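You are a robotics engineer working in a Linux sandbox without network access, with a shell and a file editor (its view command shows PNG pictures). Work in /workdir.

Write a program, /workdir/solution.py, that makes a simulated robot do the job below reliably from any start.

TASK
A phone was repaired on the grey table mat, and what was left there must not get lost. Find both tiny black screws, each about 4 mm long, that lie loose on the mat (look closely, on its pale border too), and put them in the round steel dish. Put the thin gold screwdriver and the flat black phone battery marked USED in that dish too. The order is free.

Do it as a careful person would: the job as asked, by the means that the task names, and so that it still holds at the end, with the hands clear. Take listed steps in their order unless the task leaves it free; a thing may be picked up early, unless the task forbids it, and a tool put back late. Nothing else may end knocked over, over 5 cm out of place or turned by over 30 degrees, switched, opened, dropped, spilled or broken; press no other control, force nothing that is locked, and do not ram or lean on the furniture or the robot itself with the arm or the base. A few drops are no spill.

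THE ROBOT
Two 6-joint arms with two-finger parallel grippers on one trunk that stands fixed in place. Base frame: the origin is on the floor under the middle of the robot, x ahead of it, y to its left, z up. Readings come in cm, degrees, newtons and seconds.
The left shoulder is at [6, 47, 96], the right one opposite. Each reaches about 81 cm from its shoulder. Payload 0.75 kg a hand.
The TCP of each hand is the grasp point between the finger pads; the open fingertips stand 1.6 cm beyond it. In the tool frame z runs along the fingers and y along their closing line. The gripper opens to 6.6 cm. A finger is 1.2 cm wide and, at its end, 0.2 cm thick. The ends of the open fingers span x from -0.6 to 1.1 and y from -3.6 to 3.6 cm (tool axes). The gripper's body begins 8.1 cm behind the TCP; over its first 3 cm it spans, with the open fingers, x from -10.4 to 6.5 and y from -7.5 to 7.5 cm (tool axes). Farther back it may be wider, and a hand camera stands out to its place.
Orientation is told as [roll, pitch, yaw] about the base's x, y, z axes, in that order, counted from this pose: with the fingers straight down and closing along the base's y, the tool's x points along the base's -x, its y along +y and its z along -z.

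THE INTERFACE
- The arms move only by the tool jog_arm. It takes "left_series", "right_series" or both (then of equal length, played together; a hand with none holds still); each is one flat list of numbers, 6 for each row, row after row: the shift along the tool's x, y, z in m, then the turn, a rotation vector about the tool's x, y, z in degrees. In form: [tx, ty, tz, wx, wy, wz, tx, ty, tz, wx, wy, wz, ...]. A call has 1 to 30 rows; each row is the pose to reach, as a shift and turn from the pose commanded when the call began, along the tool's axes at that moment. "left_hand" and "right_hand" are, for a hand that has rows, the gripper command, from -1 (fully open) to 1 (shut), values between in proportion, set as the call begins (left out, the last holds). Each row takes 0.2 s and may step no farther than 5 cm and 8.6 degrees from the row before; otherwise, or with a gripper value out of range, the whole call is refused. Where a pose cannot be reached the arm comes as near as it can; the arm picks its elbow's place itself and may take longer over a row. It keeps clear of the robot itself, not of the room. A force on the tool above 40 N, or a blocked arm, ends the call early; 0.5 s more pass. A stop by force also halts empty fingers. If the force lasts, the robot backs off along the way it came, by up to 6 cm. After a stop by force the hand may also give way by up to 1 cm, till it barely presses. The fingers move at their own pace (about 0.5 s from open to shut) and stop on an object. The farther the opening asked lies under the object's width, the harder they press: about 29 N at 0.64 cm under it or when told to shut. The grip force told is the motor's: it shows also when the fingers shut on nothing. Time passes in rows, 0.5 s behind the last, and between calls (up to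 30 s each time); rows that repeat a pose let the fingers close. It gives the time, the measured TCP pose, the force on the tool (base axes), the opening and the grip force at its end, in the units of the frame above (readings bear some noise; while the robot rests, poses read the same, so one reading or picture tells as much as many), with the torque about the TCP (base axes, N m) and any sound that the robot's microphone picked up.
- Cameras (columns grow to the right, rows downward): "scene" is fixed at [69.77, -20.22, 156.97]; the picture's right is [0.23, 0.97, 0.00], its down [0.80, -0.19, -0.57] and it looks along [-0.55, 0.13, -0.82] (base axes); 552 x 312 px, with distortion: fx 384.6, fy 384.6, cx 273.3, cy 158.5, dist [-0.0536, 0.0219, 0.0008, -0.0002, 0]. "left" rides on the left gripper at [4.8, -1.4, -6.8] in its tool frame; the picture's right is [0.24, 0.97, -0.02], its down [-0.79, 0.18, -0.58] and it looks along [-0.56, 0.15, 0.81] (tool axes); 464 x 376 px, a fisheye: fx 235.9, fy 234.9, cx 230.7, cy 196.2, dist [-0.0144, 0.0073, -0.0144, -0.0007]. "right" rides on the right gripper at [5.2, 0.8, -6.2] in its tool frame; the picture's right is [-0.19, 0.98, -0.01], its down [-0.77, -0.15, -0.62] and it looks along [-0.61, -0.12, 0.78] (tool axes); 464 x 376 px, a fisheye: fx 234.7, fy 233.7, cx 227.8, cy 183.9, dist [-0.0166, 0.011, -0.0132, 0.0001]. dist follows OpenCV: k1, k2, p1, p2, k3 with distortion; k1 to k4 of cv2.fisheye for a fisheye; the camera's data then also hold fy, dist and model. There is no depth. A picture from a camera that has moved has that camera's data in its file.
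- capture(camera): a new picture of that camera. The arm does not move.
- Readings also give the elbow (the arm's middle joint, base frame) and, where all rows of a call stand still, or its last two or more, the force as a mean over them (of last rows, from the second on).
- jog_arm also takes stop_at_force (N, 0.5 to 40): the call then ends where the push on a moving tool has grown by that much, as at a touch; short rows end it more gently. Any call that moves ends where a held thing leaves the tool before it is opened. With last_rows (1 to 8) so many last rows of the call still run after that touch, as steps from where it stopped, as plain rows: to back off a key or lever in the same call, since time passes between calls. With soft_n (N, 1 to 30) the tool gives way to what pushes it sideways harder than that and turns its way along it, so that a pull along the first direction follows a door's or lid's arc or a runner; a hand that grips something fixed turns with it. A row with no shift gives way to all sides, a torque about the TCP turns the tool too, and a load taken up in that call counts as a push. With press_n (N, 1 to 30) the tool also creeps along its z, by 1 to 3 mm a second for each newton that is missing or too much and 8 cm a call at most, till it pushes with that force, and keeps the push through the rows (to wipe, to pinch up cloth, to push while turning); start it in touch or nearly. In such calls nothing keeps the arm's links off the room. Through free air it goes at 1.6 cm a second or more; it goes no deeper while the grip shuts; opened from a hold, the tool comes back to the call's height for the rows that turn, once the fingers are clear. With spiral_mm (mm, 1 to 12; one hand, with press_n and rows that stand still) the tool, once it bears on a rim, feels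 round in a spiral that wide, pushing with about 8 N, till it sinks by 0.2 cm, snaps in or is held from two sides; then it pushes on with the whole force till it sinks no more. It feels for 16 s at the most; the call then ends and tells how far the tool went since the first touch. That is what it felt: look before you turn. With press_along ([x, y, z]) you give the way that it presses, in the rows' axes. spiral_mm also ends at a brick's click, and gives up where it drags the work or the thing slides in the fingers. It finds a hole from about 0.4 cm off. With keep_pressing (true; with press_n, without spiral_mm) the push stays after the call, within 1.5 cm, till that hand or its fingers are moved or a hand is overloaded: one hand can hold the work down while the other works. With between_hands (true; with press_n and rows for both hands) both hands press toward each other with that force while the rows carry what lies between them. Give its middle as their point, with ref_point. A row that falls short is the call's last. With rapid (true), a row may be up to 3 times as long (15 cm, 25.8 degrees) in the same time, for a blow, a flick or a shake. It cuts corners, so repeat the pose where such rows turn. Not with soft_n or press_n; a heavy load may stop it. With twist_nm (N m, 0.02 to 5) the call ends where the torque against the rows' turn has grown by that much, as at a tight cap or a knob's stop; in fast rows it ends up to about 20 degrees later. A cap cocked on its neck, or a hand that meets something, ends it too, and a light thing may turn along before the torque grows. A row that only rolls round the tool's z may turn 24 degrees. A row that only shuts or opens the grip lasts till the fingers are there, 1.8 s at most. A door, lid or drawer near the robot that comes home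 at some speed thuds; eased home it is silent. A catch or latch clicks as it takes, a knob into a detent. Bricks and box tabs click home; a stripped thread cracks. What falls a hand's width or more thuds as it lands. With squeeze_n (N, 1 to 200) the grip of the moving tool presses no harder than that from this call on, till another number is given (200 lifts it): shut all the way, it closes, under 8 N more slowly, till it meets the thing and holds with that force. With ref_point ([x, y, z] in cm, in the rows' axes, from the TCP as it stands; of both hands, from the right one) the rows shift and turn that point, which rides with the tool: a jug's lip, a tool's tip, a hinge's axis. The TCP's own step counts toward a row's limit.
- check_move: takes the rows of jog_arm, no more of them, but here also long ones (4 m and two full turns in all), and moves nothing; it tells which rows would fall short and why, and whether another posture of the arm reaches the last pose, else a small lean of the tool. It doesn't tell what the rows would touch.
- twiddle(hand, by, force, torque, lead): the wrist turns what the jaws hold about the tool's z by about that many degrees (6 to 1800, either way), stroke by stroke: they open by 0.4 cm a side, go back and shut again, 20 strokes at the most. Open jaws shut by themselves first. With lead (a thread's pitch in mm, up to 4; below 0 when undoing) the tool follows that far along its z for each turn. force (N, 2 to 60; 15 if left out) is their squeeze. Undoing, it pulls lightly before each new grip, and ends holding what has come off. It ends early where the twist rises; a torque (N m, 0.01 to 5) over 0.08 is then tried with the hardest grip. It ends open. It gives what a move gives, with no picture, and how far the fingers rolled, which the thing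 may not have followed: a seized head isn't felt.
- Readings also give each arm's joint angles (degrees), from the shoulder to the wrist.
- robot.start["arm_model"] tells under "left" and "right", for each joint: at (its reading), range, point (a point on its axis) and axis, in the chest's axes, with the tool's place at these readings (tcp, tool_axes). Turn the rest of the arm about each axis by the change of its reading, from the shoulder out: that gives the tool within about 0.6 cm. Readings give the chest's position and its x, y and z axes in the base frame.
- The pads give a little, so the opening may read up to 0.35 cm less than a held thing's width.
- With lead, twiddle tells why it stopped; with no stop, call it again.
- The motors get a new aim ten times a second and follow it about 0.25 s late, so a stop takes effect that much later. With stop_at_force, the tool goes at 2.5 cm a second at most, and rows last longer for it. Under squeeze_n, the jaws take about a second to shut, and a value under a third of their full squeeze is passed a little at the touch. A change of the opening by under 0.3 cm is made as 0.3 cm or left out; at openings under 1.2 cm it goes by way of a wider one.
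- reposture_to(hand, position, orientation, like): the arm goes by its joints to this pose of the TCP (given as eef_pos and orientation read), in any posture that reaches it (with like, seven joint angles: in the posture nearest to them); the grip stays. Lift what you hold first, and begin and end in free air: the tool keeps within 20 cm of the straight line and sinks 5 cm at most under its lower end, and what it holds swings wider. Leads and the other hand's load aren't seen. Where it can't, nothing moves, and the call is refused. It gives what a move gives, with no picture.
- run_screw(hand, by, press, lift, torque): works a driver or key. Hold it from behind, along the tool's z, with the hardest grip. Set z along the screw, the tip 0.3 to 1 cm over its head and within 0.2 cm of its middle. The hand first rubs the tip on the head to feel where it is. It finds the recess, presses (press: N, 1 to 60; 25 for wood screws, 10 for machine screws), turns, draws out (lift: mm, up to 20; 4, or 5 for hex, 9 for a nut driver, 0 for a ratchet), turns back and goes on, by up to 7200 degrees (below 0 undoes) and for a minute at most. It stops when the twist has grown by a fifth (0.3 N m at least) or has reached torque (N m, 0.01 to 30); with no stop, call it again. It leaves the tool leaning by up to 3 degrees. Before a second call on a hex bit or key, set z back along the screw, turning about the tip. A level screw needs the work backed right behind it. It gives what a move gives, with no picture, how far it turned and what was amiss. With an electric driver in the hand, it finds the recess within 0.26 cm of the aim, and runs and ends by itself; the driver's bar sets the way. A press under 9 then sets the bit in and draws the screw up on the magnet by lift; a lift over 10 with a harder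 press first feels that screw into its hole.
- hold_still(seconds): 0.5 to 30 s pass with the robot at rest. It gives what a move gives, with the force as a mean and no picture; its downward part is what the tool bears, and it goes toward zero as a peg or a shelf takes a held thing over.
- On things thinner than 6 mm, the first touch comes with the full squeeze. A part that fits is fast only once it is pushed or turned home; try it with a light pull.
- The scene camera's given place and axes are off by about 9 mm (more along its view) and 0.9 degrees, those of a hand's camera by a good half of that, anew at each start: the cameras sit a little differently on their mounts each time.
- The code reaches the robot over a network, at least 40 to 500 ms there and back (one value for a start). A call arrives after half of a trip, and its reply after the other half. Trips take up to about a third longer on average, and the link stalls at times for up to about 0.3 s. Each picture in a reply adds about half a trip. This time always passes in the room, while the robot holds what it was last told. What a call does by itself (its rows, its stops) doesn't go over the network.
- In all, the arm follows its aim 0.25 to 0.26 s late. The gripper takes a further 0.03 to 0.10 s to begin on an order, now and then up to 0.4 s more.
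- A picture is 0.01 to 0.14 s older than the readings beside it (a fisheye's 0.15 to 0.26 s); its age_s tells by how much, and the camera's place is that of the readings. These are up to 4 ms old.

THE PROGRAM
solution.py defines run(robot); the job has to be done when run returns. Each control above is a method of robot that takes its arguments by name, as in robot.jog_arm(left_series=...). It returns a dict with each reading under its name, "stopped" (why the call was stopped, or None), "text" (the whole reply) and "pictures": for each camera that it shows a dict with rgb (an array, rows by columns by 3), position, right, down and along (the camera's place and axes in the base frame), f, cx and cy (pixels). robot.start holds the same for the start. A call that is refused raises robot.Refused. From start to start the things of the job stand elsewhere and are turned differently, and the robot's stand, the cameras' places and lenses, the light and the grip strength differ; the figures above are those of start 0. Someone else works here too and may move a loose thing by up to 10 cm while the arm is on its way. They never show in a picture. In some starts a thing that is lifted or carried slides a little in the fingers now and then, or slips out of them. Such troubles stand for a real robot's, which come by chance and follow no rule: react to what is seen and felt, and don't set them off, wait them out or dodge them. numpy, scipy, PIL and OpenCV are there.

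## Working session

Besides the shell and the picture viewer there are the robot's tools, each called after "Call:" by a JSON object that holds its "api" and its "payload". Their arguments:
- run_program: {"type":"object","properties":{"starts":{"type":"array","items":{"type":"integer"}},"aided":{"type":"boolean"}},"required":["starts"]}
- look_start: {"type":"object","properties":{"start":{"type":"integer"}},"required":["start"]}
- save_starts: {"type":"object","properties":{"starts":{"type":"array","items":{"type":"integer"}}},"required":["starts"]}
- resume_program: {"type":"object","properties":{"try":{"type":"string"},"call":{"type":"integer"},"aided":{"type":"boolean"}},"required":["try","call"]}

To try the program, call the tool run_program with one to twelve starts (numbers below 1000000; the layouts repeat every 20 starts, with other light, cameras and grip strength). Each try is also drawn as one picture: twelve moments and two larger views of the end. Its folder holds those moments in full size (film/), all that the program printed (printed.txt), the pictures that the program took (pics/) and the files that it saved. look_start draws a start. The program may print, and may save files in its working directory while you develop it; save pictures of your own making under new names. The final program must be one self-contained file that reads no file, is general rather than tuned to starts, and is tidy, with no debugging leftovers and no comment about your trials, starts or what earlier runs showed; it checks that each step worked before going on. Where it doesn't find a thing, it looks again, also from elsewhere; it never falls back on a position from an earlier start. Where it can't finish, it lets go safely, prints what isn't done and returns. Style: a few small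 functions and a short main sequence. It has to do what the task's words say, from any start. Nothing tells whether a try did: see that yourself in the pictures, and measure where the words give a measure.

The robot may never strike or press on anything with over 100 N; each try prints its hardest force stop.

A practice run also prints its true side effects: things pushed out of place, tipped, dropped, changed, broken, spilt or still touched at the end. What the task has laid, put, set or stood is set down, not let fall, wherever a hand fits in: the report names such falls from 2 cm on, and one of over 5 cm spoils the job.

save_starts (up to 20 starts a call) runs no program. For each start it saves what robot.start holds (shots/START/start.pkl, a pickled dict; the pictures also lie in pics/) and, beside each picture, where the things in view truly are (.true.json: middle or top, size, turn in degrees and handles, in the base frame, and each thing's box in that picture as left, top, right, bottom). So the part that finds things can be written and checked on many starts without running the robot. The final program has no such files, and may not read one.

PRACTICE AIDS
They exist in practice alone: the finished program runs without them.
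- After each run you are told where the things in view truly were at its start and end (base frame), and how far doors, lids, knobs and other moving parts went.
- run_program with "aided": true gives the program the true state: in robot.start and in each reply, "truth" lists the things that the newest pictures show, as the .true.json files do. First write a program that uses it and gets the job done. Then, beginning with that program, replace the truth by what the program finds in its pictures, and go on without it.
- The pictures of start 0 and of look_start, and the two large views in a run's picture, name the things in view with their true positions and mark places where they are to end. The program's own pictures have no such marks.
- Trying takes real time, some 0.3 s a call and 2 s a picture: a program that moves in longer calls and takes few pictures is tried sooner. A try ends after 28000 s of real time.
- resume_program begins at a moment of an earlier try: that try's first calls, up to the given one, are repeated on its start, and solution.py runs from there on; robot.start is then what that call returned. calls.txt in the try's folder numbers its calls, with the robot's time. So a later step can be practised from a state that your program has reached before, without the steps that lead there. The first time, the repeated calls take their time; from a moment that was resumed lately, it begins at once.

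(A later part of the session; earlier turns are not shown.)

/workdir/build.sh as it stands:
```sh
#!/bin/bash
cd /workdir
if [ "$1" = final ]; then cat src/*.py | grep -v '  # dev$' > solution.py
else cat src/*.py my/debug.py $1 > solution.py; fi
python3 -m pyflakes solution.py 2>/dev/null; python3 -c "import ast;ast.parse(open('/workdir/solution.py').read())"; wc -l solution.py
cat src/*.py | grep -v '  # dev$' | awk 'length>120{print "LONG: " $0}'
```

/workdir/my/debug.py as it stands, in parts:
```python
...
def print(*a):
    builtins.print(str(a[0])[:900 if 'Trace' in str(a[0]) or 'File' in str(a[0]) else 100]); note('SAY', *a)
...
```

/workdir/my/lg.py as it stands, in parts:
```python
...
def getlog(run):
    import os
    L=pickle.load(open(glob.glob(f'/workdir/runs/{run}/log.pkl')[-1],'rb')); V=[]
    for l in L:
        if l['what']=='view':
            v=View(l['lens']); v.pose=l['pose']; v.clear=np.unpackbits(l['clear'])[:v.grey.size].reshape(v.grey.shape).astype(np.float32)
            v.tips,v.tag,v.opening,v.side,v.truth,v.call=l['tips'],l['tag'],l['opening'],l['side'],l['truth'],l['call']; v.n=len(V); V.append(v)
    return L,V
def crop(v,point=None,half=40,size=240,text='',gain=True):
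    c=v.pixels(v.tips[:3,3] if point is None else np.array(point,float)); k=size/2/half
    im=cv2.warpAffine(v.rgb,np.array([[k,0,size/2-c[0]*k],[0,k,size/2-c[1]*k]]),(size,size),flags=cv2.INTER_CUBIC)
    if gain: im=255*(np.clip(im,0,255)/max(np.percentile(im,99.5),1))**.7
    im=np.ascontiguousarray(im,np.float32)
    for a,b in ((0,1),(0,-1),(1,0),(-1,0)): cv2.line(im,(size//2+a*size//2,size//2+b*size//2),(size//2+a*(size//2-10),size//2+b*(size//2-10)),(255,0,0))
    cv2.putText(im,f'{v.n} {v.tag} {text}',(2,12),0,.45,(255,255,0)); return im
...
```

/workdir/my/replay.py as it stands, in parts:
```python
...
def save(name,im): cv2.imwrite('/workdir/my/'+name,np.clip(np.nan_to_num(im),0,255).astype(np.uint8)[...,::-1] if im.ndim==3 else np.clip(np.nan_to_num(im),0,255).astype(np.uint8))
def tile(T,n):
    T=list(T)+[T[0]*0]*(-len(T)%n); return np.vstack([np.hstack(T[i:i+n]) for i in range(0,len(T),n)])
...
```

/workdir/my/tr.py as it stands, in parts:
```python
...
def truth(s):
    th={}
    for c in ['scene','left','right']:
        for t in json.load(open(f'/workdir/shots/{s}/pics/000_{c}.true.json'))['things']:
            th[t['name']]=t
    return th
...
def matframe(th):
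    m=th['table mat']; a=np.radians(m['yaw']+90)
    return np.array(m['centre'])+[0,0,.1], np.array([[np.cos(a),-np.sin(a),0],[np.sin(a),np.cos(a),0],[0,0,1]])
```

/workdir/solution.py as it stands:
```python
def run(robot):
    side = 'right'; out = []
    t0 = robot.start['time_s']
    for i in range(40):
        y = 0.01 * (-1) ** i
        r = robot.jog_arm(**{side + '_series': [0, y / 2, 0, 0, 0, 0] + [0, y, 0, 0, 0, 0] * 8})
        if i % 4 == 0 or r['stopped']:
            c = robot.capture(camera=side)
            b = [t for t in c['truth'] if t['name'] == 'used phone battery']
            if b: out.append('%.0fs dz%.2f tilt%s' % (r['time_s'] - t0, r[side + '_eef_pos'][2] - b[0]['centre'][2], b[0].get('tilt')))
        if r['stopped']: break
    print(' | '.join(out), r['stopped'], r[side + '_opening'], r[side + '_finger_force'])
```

```bash
cd /workdir
./build.sh; cd my; grep -E "view|battery" ../runs/011_start22/trace.txt | grep -B30 -m1 "not found" | grep -E -B1 "locate|sight" | grep -v "^--" | cut -c1-64 | head -14; grep -E "^(SAY|AIM|HELD|PLACED|speck 2)|sweep.* [1-9]\.[0-9]* \[" ../runs/011_start20/trace.txt | cut -c1-70 | head -14; python3 - <<'E'
from lg import *
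for s in (20,11):
    L,V=getlog(f'011_start{s}'); c,R=tr.matframe(tr.truth(s)); S={}
    for v in V:
        for t in v.truth:
            if t['name']=='tiny screw': S.setdefault(tuple(((np.array(t['centre'])-c)@R).round(1).tolist()),[]).append(v.n)
    print(s,S)
L,V=getlog('011_start39'); A=[V[29].rgb,V[31].rgb]
L,V=getlog('011_start11'); A+=[V[25].rgb,V[28].rgb]
save('a.png',tile(A,2))
E
```

```text
1076 solution.py
locate battery 1 [2.1 1.5] 0.29
  view41 call156 right m119 corr [-0.    0.04  0.05] ff True
locate battery 1 [ 5.1 24.9] 0.35
locate battery 1 [ 1.7 22.3] 0.34
  view42 call158 right m137 corr [ 0.05 -0.03  0.02] ff True
locate battery 1 [12.5  2.7] 0.37
sight battery 1 [ 12.31   2.7  174.88   0.35] 0.28 0.59
  view44 call162 right m55 corr [0.01 0.01 0.03] ff True
locate battery 2 [10.7  2.7] 0.36
locate battery 2 [9.1 1.1] 0.29
  view45 call164 right m188 corr [0.02 0.01 0.01] ff True
locate battery 1 [  5.5 -12.1] 0.37
sight battery 1 [  5.52 -11.7    7.32   0.34] 0.24 0.97
locate battery 1 [  3.7 -11.5] 0.33
sweep 49 1.03 [  6.9 -24.5]
sweep 46 1.0 [  7.7 -16.9]
sweep 42 3.18 [-13.7 -18.2]
speck 2 0.075 1.46 [-13.55 -18.22]
speck 2 0.04 0.91 [-14.08 -18.25]
SAY the screw is no longer where it was seen
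sweep 49 2.78 [-15.7 -21.7]
speck 2 0.158 9.73 [-15.79 -21.51]
speck 2 0.186 7.63 [-15.74 -21.54]
AIM screw [ 0.05  0.02 -0.05 -0.52  0.06 -0.42]
HELD screw 0.26
speck 2 0.17 4.5 [-11.41 -13.51]
PLACED screw [-11.36 -13.46   1.55] [-11.39 -13.54  12.92   1.53]
sweep 46 1.96 [-13.7 -18.2]
20 {(-16.0, -21.5, 0.2): [5, 7, 9, 13], (-13.9, -18.1, 0.2): [9, 13, 38, 39, 40, 85, 89, 90, 91, 92, 93, 94, 95, 96, 97, 98, 99, 100, 101, 102, 103, 104, 105, 106, 107, 108, 109, 110, 111, 112, 113, 114, 115, 116, 117, 118, 119, 120, 121, 122, 123, 124, 125, 126, 127, 128, 129, 130, 131, 132, 133, 134, 135, 136, 137, 138, 139, 170, 171, 172, 249, 254, 264, 266], (-11.6, -13.4, 1.6): [41, 42, 43, 44, 85, 116, 118, 121, 129, 173, 174, 175, 176], (-11.6, -13.3, 1.6): [254]}
11 {(-11.2, -13.5, 0.2): [13], (-12.2, -5.5, 1.5): [28], (-1.2, -16.8, 0.1): [41], (-12.1, -5.5, 1.5): [60, 61, 64, 65, 67, 68, 70, 72, 73, 75, 77, 78, 80, 83, 86, 90, 104, 138, 141, 146, 160], (-6.9, -10.6, 0.1): [63], (-6.6, -10.4, 0.1): [84, 85, 91, 101, 139, 140, 147, 150]}
```

View /workdir/my/a.png

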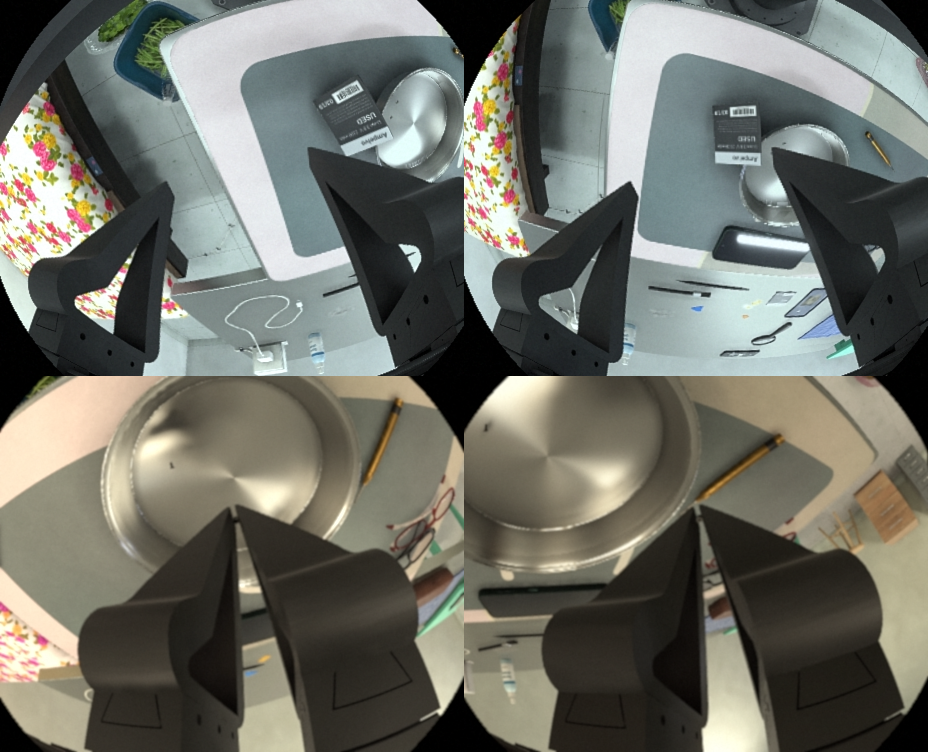

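```bash
cd /workdir
cd my; grep -E "view|battery" ../runs/011_start22/trace.txt | grep -m8 -B1 -E "locate battery|sight battery" | grep -v "^--" | cut -c1-64; grep -h -m1 "locate dish 2" ../runs/011*/trace.txt | awk '{printf "%s ", $NF}'; grep -h "locate battery 2" ../runs/011_start22/trace.txt | tail -1; grep -E "view|speck|SAY" ../runs/011_start20/trace.txt | grep -m1 -B7 SAY | cut -c1-40; python3 - <<'E'
from lg import *
L,V=getlog('011_start22'); th=tr.truth(22); c,R=tr.matframe(th); T=[]
for k in range(30,41):
    b=[t for t in V[k].truth if t['name']=='used phone battery']
    if b: p=(np.array(b[0]['centre'])-c)@R; T.append(crop(V[k],p,70,200,text=str(p[:2].round())))
T=T[:12]+[T[0]*0]*(12-len(T))
L,V=getlog('011_start20')
for k in range(9,21): T.append(crop(V[k],[-13.7,-18.2,.1],22,200))
save('a.png',tile(T,6))
E
```

```text
  view1 call5 left m308 corr [-0.87 -0.37 -0.3 ] ff True
locate battery 1 [-12.9 -27.1] 0.31
locate battery 1 [3.3 8.3] 0.29
  view39 call152 right m115 corr [-0.01  0.08 -0.  ] ff True
locate battery 2 [2.5 2.7] 0.26
locate battery 2 [6.3 0.3] 0.21
  view40 call154 right m139 corr [-0.04  0.01  0.05] ff True
locate battery 1 [2.7 2.7] 0.3
locate battery 1 [2.1 1.5] 0.29
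  view41 call156 right m119 corr [-0.    0.04  0.05] ff True
locate battery 1 [ 5.1 24.9] 0.35
locate battery 1 [ 1.7 22.3] 0.34
0.29 0.43 0.52 0.49 0.39 0.44 0.5 0.57 locate battery 2 [-12.9 -27.3] 0.49
  view16 call47 right m92 corr [0.02 0.0
  view17 call49 right m248 corr [ 0.07 -
speck 2 0.075 1.46 [-13.55 -18.22]
  view18 call54 right m106 corr [ 0.01  
speck 1 0.044 1.4 [-13.95 -18.11]
  view19 call57 right m89 corr [ 0.   -0
speck 2 0.04 0.91 [-14.08 -18.25]
SAY the screw is no longer where it was 
```

View /workdir/my/a.png

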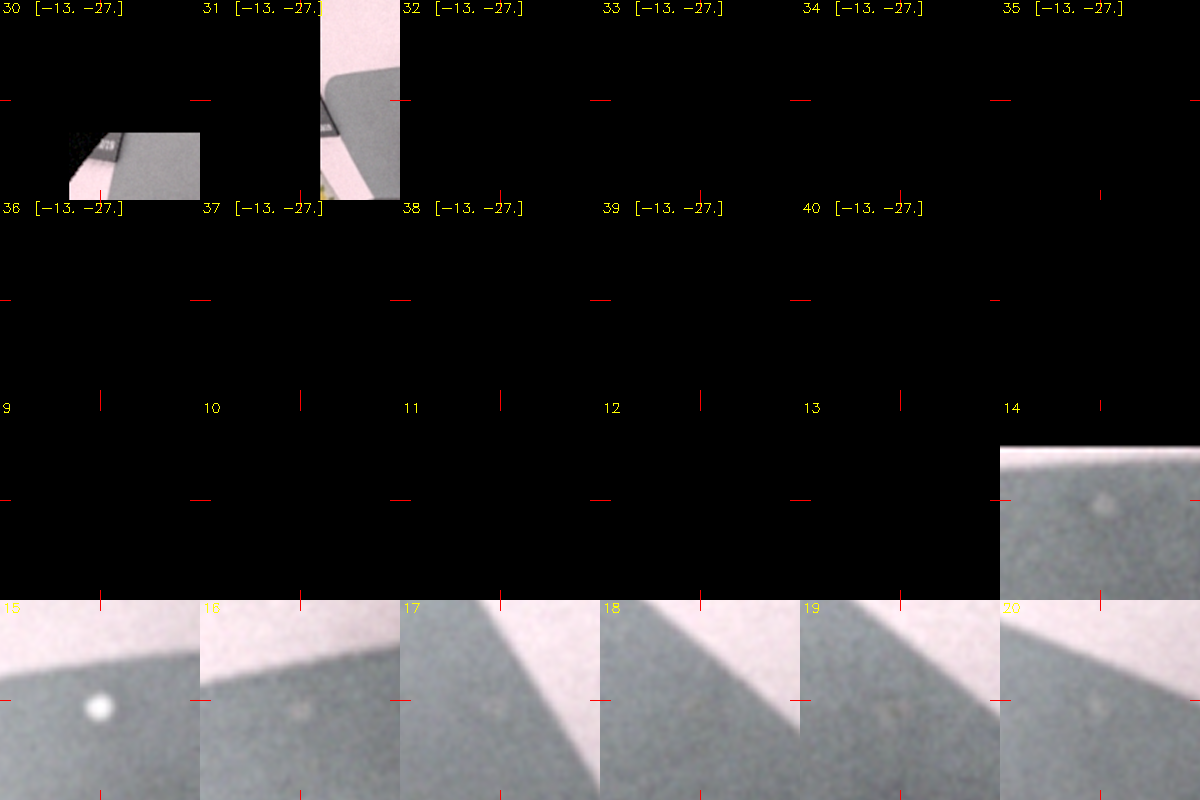

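```bash
cd /workdir && cat build.sh && wc -l src/*.py && cat src/a_geometry.py src/b_views.py
```

```text
#!/bin/bash
cd /workdir
if [ "$1" = final ]; then cat src/*.py | grep -v '  # dev$' > solution.py
else cat src/*.py my/debug.py $1 > solution.py; fi
python3 -m pyflakes solution.py 2>/dev/null; python3 -c "import ast;ast.parse(open('/workdir/solution.py').read())"; wc -l solution.py
cat src/*.py | grep -v '  # dev$' | awk 'length>120{print "LONG: " $0}'
  140 src/a_geometry.py
  160 src/b_views.py
  263 src/c_hand.py
  107 src/d_things.py
   94 src/e_plan.py
  265 src/f_job.py
 1029 total
"""Put two tiny screws, a used battery and a screwdriver from a table mat into a steel dish.

The print on the mat tells where each picture was truly taken, and the outline of the fingers tells
where they truly stand before their camera. So all work is done in the mat's frame: cm and degrees,
origin in the middle of its top, x across it, y along it, z up. Poses are 4 x 4 matrices.
"""
from collections import namedtuple
from contextlib import suppress
from copy import copy
from itertools import product

import cv2
import numpy as np
from numpy.linalg import inv, norm
from scipy import fft, ndimage
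from scipy.optimize import lsq_linear
from scipy.spatial.transform import Rotation

TABLE_HEIGHTS = (77.0, 72.0, 82.0)        # first guesses only; the height is measured
MAT, PANEL = (19.5, 29.7), (14.25, 24.7)  # half sizes of the mat and of its grey panel
HIGH, LOW, CLEAR = 17.0, 7.0, 6.3         # the fingertips' heights for an overview, a close look and crossing the mat
DISH_TOP = 4.8                            # nothing on the mat is taller
FULL_OPENING = 6.6


# ---------------------------------------------------------------- geometry

def pose(position=(0, 0, 0), axes=np.eye(3)):
    matrix = np.eye(4)
    matrix[:3, :3], matrix[:3, 3] = axes, position
    return matrix


def turn(axes, degrees):
    return pose(axes=Rotation.from_euler(axes, degrees, degrees=True).as_matrix())


def nudge(change):
    """The pose for six numbers: a shift and a rotation vector."""
    return pose(change[:3], cv2.Rodrigues(np.radians(change[3:]))[0])


def twist(matrix):
    """The six numbers of a pose, as nudge takes them."""
    return np.r_[matrix[:3, 3], Rotation.from_matrix(matrix[:3, :3]).as_rotvec(degrees=True)]


def lying(place, height=0.0):
    """The pose of something level at (x, y, yaw)."""
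    return nudge([place[0], place[1], height, 0, 0, place[2]])


def raised(matrix, height):
    return pose([0, 0, height]) @ matrix


def above(matrix, height):
    """The pose, raised if it is lower than this height."""
    return raised(matrix, max(height - matrix[2, 3], 0))


def moved(matrix, points):
    return np.asarray(points) @ matrix[:3, :3].T + matrix[:3, 3]


def edges(corners, step):
    """Short pieces (n x 2 x 3) along a line of corners; seen by a camera, the paler side is on their right."""
    corners = np.asarray(corners, float)
    run = np.r_[0, np.cumsum(norm(np.diff(corners, axis=0), axis=1))]
    at = np.arange(step / 2, run[-1] - 0.02, step)[:, None] + [0, 0.02]
    return np.dstack([np.interp(at, run, column) for column in corners.T])


def oval(x, y, half_x, half_y, z=0.0, step=0.4):
    angle = np.radians(np.arange(0, 361, 2))
    return edges(np.c_[x + half_x * np.cos(angle), y + half_y * np.sin(angle), z + 0 * angle], step)


def oblong(half_x, half_y, radius, z=0.0, step=0.4):
    angle = np.radians(np.arange(0.5, 361))
    rays = np.c_[np.cos(angle), np.sin(angle)]
    return edges(np.c_[np.sign(rays) * [half_x - radius, half_y - radius] + radius * rays, z + 0 * angle], step)


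def beyond(xy, half, radius=0.0):
    """How far points lie outside a rounded oblong about the origin; negative inside."""
    over = np.abs(xy) - np.subtract(half, radius)
    return norm(np.maximum(over, 0), axis=-1) + np.minimum(over.max(axis=-1), 0) - radius


def mat_print():
    """Edges of the mat's print: the grey panel and, on it, a plate, a spoon and a fork's handle."""
    bowl = oval(-2.88, 5.66, 2.16, -1.62)
    handles = [edges([[2.9 + 1.6 * side, y - side * half, 0], [2.9 - 1.6 * side, y - side * half, 0]], 0.4)
               for y, half in ((5.69, 0.6), (-6.96, 0.55)) for side in (1, -1)]
    return np.vstack([oblong(*PANEL, 2.3), oval(1.03, -0.5, 3.66, -3.68), bowl[bowl[:, 0, 0] < -1.2], *handles])


def finger_edges(opening):
    """The outline of both fingers as their camera sees it, in the fingertips' frame."""
    lines = [([[-2.44, 0.53, -5.5], [-0.54, 0.015, -0.15]], 0.25), ([[-0.41, 0, 0], [0.44, 0, 0]], 0.085),
             ([[0.5, 0.25, -0.08], [1.09, 1.505, -3.0]], 0.18)]
    return np.vstack([edges((np.add(ends, [0, opening / 2, 0]) * [1, side, 1])[::-side], step)
                      for ends, step in lines for side in (1, -1)])


def finger_hulls(opening):
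    """Points round each of the two fingers (2 x n x 3), in the fingertips' frame."""
    one = [[x, opening / 2 + y, -up] for up in np.arange(0, 6.1, 0.5)
           for x in (-0.5 - 0.36 * up, 0.5 + 0.2 * up + 0.45 * max(up - 3.5, 0)) for y in (0, 0.22 + 0.43 * up)]
    return np.array([one, np.multiply(one, [1, -1, 1])])


def hand_points(opening):
    """Points round the fingers, the gripper's body and its camera, in the fingertips' frame."""
    return np.vstack([*finger_hulls(opening), *product((-3.5, 3), (-7.5, -4, 0, 4, 7.5), [-9.7]),
                      *product((-11.5, -7), (-2.5, 2.5), [-9.7]), *product((3.5, 6.8), (-3.5, 0, 3.5), [-7.0])])


PRINT = mat_print()
DOWN = turn("y", 180)            # fingers straight down
TIPS = pose([0.37, 0, 1.66])     # the middle between the fingers' ends, from the TCP


class Grid:
    """A raster of square cells on a level plane; rows run along x."""

    def __init__(self, low, high, cell):
        self.low, self.cell = np.array(low, float), cell
        self.xy = np.dstack(np.meshgrid(*(np.arange(a, b, cell) for a, b in zip(low, high)), indexing="ij"))
        self.shape = self.xy.shape[:2]

    def points(self, z):
        return np.dstack([self.xy, np.full(self.shape, z)])

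    def peak(self, values):
        at = np.unravel_index(np.argmax(values), self.shape)
        return values[at], self.xy[at]


# ---------------------------------------------------------------- pictures

def blurred(image, sigma):
    return cv2.GaussianBlur(image.astype(np.float32), (0, 0), sigma)


def slopes(image):
    return np.dstack([cv2.Sobel(image, cv2.CV_32F, *order) / 8 for order in ((1, 0), (0, 1))])


def sample(image, pixels, outside=0.0, how=cv2.INTER_LINEAR):
    return cv2.remap(image, pixels.astype(np.float32), None, how, borderValue=(outside,) * 4)


class View:
    """A picture with its lens and the pose of its camera."""

    def __init__(self, picture):
        self.lens = picture
        self.rgb = np.asarray(picture["rgb"], np.float32)
        self.grey = blurred(self.rgb @ [0.5, 0.25, 0.25], 0.8)
        axes = np.c_[picture["right"], picture["down"], picture["along"]]
        self.told = self.pose = pose(picture["position"], Rotation.from_matrix(axes).as_matrix())
        self.clear = np.ones(self.grey.shape, np.float32)    # 0 where the hand or the lens mount hides the room

    def golden(self):
        """The same view, in which gold is pale and all else is dark."""
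        view, smooth = copy(self), blurred(self.rgb, 0.8) + 8
        view.grey = blurred(np.minimum(100 * smooth[..., 1] / smooth[..., 2], 145), 0.6)
        return view

    def image_of(self, points):
        """Pixels of points in the camera's own frame; far outside the picture where the lens doesn't reach."""
        x, y, z = np.moveaxis(points, -1, 0)
        k, off_axis = self.lens["dist"], np.hypot(x, y) + 1e-9
        angle = np.arctan2(off_axis, z)
        if self.lens["model"] == "fisheye":
            radius, limit = angle * np.polyval([k[3], k[2], k[1], k[0], 1], angle ** 2), 1.4
        else:
            radius, limit = np.tan(angle) * np.polyval([k[4], k[1], k[0], 1], np.tan(angle) ** 2), 0.95
        scale = np.where(angle < limit, radius, 4.0) / off_axis
        return np.stack([self.lens["cx"] + self.lens["f"] * x * scale,
                         self.lens["cy"] + self.lens["fy"] * y * scale], axis=-1)

    def pixels(self, points):
        return self.image_of(moved(inv(self.pose), points))

    def from_above(self, image, grid, z):
        """An image of this view laid onto a grid at height z; NaN where it isn't seen."""
        pixels = self.pixels(grid.points(z))
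        flat = sample(image, pixels, np.nan)
        flat[sample(self.clear, pixels) < 0.99] = np.nan
        return flat

    def cover(self, solids, margin):
        """Mask of the pixels that convex solids hide."""
        mask = np.zeros(self.grey.shape, np.uint8)
        for points in solids:
            cv2.fillConvexPoly(mask, cv2.convexHull(np.round(self.pixels(points)).astype(np.int32)), 1)
        return cv2.dilate(mask, np.ones((2 * margin + 1,) * 2, np.uint8)) > 0


def photograph(robot, camera):
    return View(robot.capture(camera=camera)["pictures"][camera])


def nearest_edges(view, pieces, reach, sided):
    """Look across each piece (in pixels) for a parallel edge. Gives the normals, the distances and which were found."""
    along = pieces[:, 1] - pieces[:, 0]
    along /= norm(along, axis=1, keepdims=True) + 1e-9
    normal = along[:, ::-1] * [-1, 1]
    offsets = np.arange(-np.ceil(reach) - 1, np.ceil(reach) + 1.1, 0.5)
    pixels = pieces[:, :1] + offsets[:, None] * normal[:, None]
    slope = sample(slopes(view.grey), pixels, how=cv2.INTER_CUBIC)
    across, aslant = np.einsum("nok,nk->no", slope, normal), np.einsum("nok,nk->no", slope, along)
    across = across if sided else np.abs(across)
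    contrast = across / (sample(view.grey, pixels) + 20) * (sample(view.clear, pixels) > 0.99)
    before, here, after = across[:, :-2], across[:, 1:-1], across[:, 2:]
    crest = ((contrast > 0.03) & (np.abs(aslant) < 0.35 * across))[:, 1:-1] & (here >= before) & (here > after)
    merit = crest * (np.minimum(contrast, 0.15) * np.exp(-(offsets / reach) ** 2))[:, 1:-1]
    best = np.arange(len(pieces)), merit.argmax(axis=1)
    fine = (before - after)[best] / np.minimum((before - 2 * here + after)[best], -1e-6) / 4
    return normal, offsets[best[1] + 1] + fine, merit[best] > 0


Fit = namedtuple("Fit", "values covariance matched")


def fit_edges(view, outline, prior, covariance, sided=True, first=None):
    """Refine the values for which outline(values), edges in the camera's frame, lies on the picture's edges."""
    values, firmness = np.array(prior if first is None else first, float), inv(covariance)
    reach = None
    for _ in range(10):
        pieces = view.image_of(outline(values))
        shifts = np.dstack([(view.image_of(outline(values + step)[:, 0]) - pieces[:, 0]) / 0.01
                            for step in 0.01 * np.eye(len(values))])
        inside = sample(view.clear, pieces[:, :1])[:, 0] > 0
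        if not inside.any():
            return Fit(np.array(prior, float), covariance, inside)
        if reach is None:
            doubt = np.sqrt(np.einsum("nki,ij,nkj->n", shifts[inside], covariance, shifts[inside]))
            reach = np.clip(1.5 * np.median(doubt), 4, 35)
        normal, gap, found = nearest_edges(view, pieces, reach, sided)
        effect, step = np.einsum("nk,nki->ni", normal, shifts) * inside[:, None], np.zeros(len(values))
        for scale in (reach, reach / 2, reach / 3):
            weight = found * inside / (scale * (1 + ((gap - effect @ step) / scale) ** 2)) ** 2
            total = effect.T * weight @ effect + firmness
            step = np.linalg.solve(total, effect.T @ (weight * gap) - firmness @ (values - prior))
        values, reach = values + step, max(0.7 * reach, 2)
    return Fit(values, inv(total), found & inside & (np.abs(gap - effect @ step) < 0.8))


def edge_field(view, grid, z, order):
    """Directions of a view's edges on a grid, as complex numbers; order 2 forgets which side is the paler one."""
    flat = view.from_above(np.log(view.grey + 20), grid, z)
    slope = np.nan_to_num(slopes(flat)) @ [1j, 1]
    return np.minimum(np.abs(slope) / 0.1, 1) * np.exp(1j * order * np.angle(slope))


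def match_outlines(field, grid, outlines, order):
    """For each outline, a map of how well it agrees with an edge field when centred on each cell."""
    size = [fft.next_fast_len(n + int(np.abs(outlines[0]).max() / grid.cell) + 8) for n in grid.shape]
    spectrum = fft.fft2(ndimage.gaussian_filter(field, 1.0), size)
    for outline in outlines:
        stencil = np.zeros(size, complex)
        normals = np.angle((outline[:, 1, :2] - outline[:, 0, :2]) @ [-1j, 1])
        np.add.at(stencil, tuple(np.round(outline[:, 0, :2] / grid.cell).astype(int).T), np.exp(1j * order * normals))
        yield fft.ifft2(spectrum * fft.fft2(stencil).conj()).real[:grid.shape[0], :grid.shape[1]] / len(outline)


def guess_mats(views, height):
    """The likeliest poses of the mat (base frame): by each view alone, and by all together."""
    grid, yaws = Grid((-10, -130), (130, 130), 0.7), range(0, 360, 4)
    outlines = [moved(turn("z", yaw), PRINT) for yaw in yaws]
    fields = [edge_field(view, grid, height, 1) for view in views]
    for field in [*fields, ndimage.gaussian_filter(sum(fields), 1.2)]:
        peaks = [(*grid.peak(scores), yaw) for scores, yaw in zip(match_outlines(field, grid, outlines, 1), yaws)]
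        for _ in range(3):
            _, xy, yaw = max(peaks, key=lambda peak: peak[0])
            peaks = [(score * (norm(other - xy) > 8), other, angle) for score, other, angle in peaks]
            yield from (lying([*xy, yaw + flip], height) for flip in (0, 180))


def find_mat(views):
    """The mat's pose in the base frame, on which the views agree best, or None."""
    doubt = np.diag([2.0, 2.0, 2.0, 2.0, 2.0, 4.0]) ** 2
    for height in TABLE_HEIGHTS:
        rated = []
        for guess in guess_mats(views, height):
            fits = [fit_edges(view, lambda x: moved(inv(view.told) @ guess @ nudge(x), PRINT), np.zeros(6), doubt)
                    for view in views]
            support = [max(fit.matched.sum() - 50, 1e-3) for fit in fits]
            change = np.average([fit.values for fit in fits], axis=0, weights=support)
            rated.append((sum(support), guess @ lying(change[[0, 1, 5]], change[2])))
        support, mat = max(rated, key=lambda entry: entry[0])
        if support > 230:
            return mat
    return None
```

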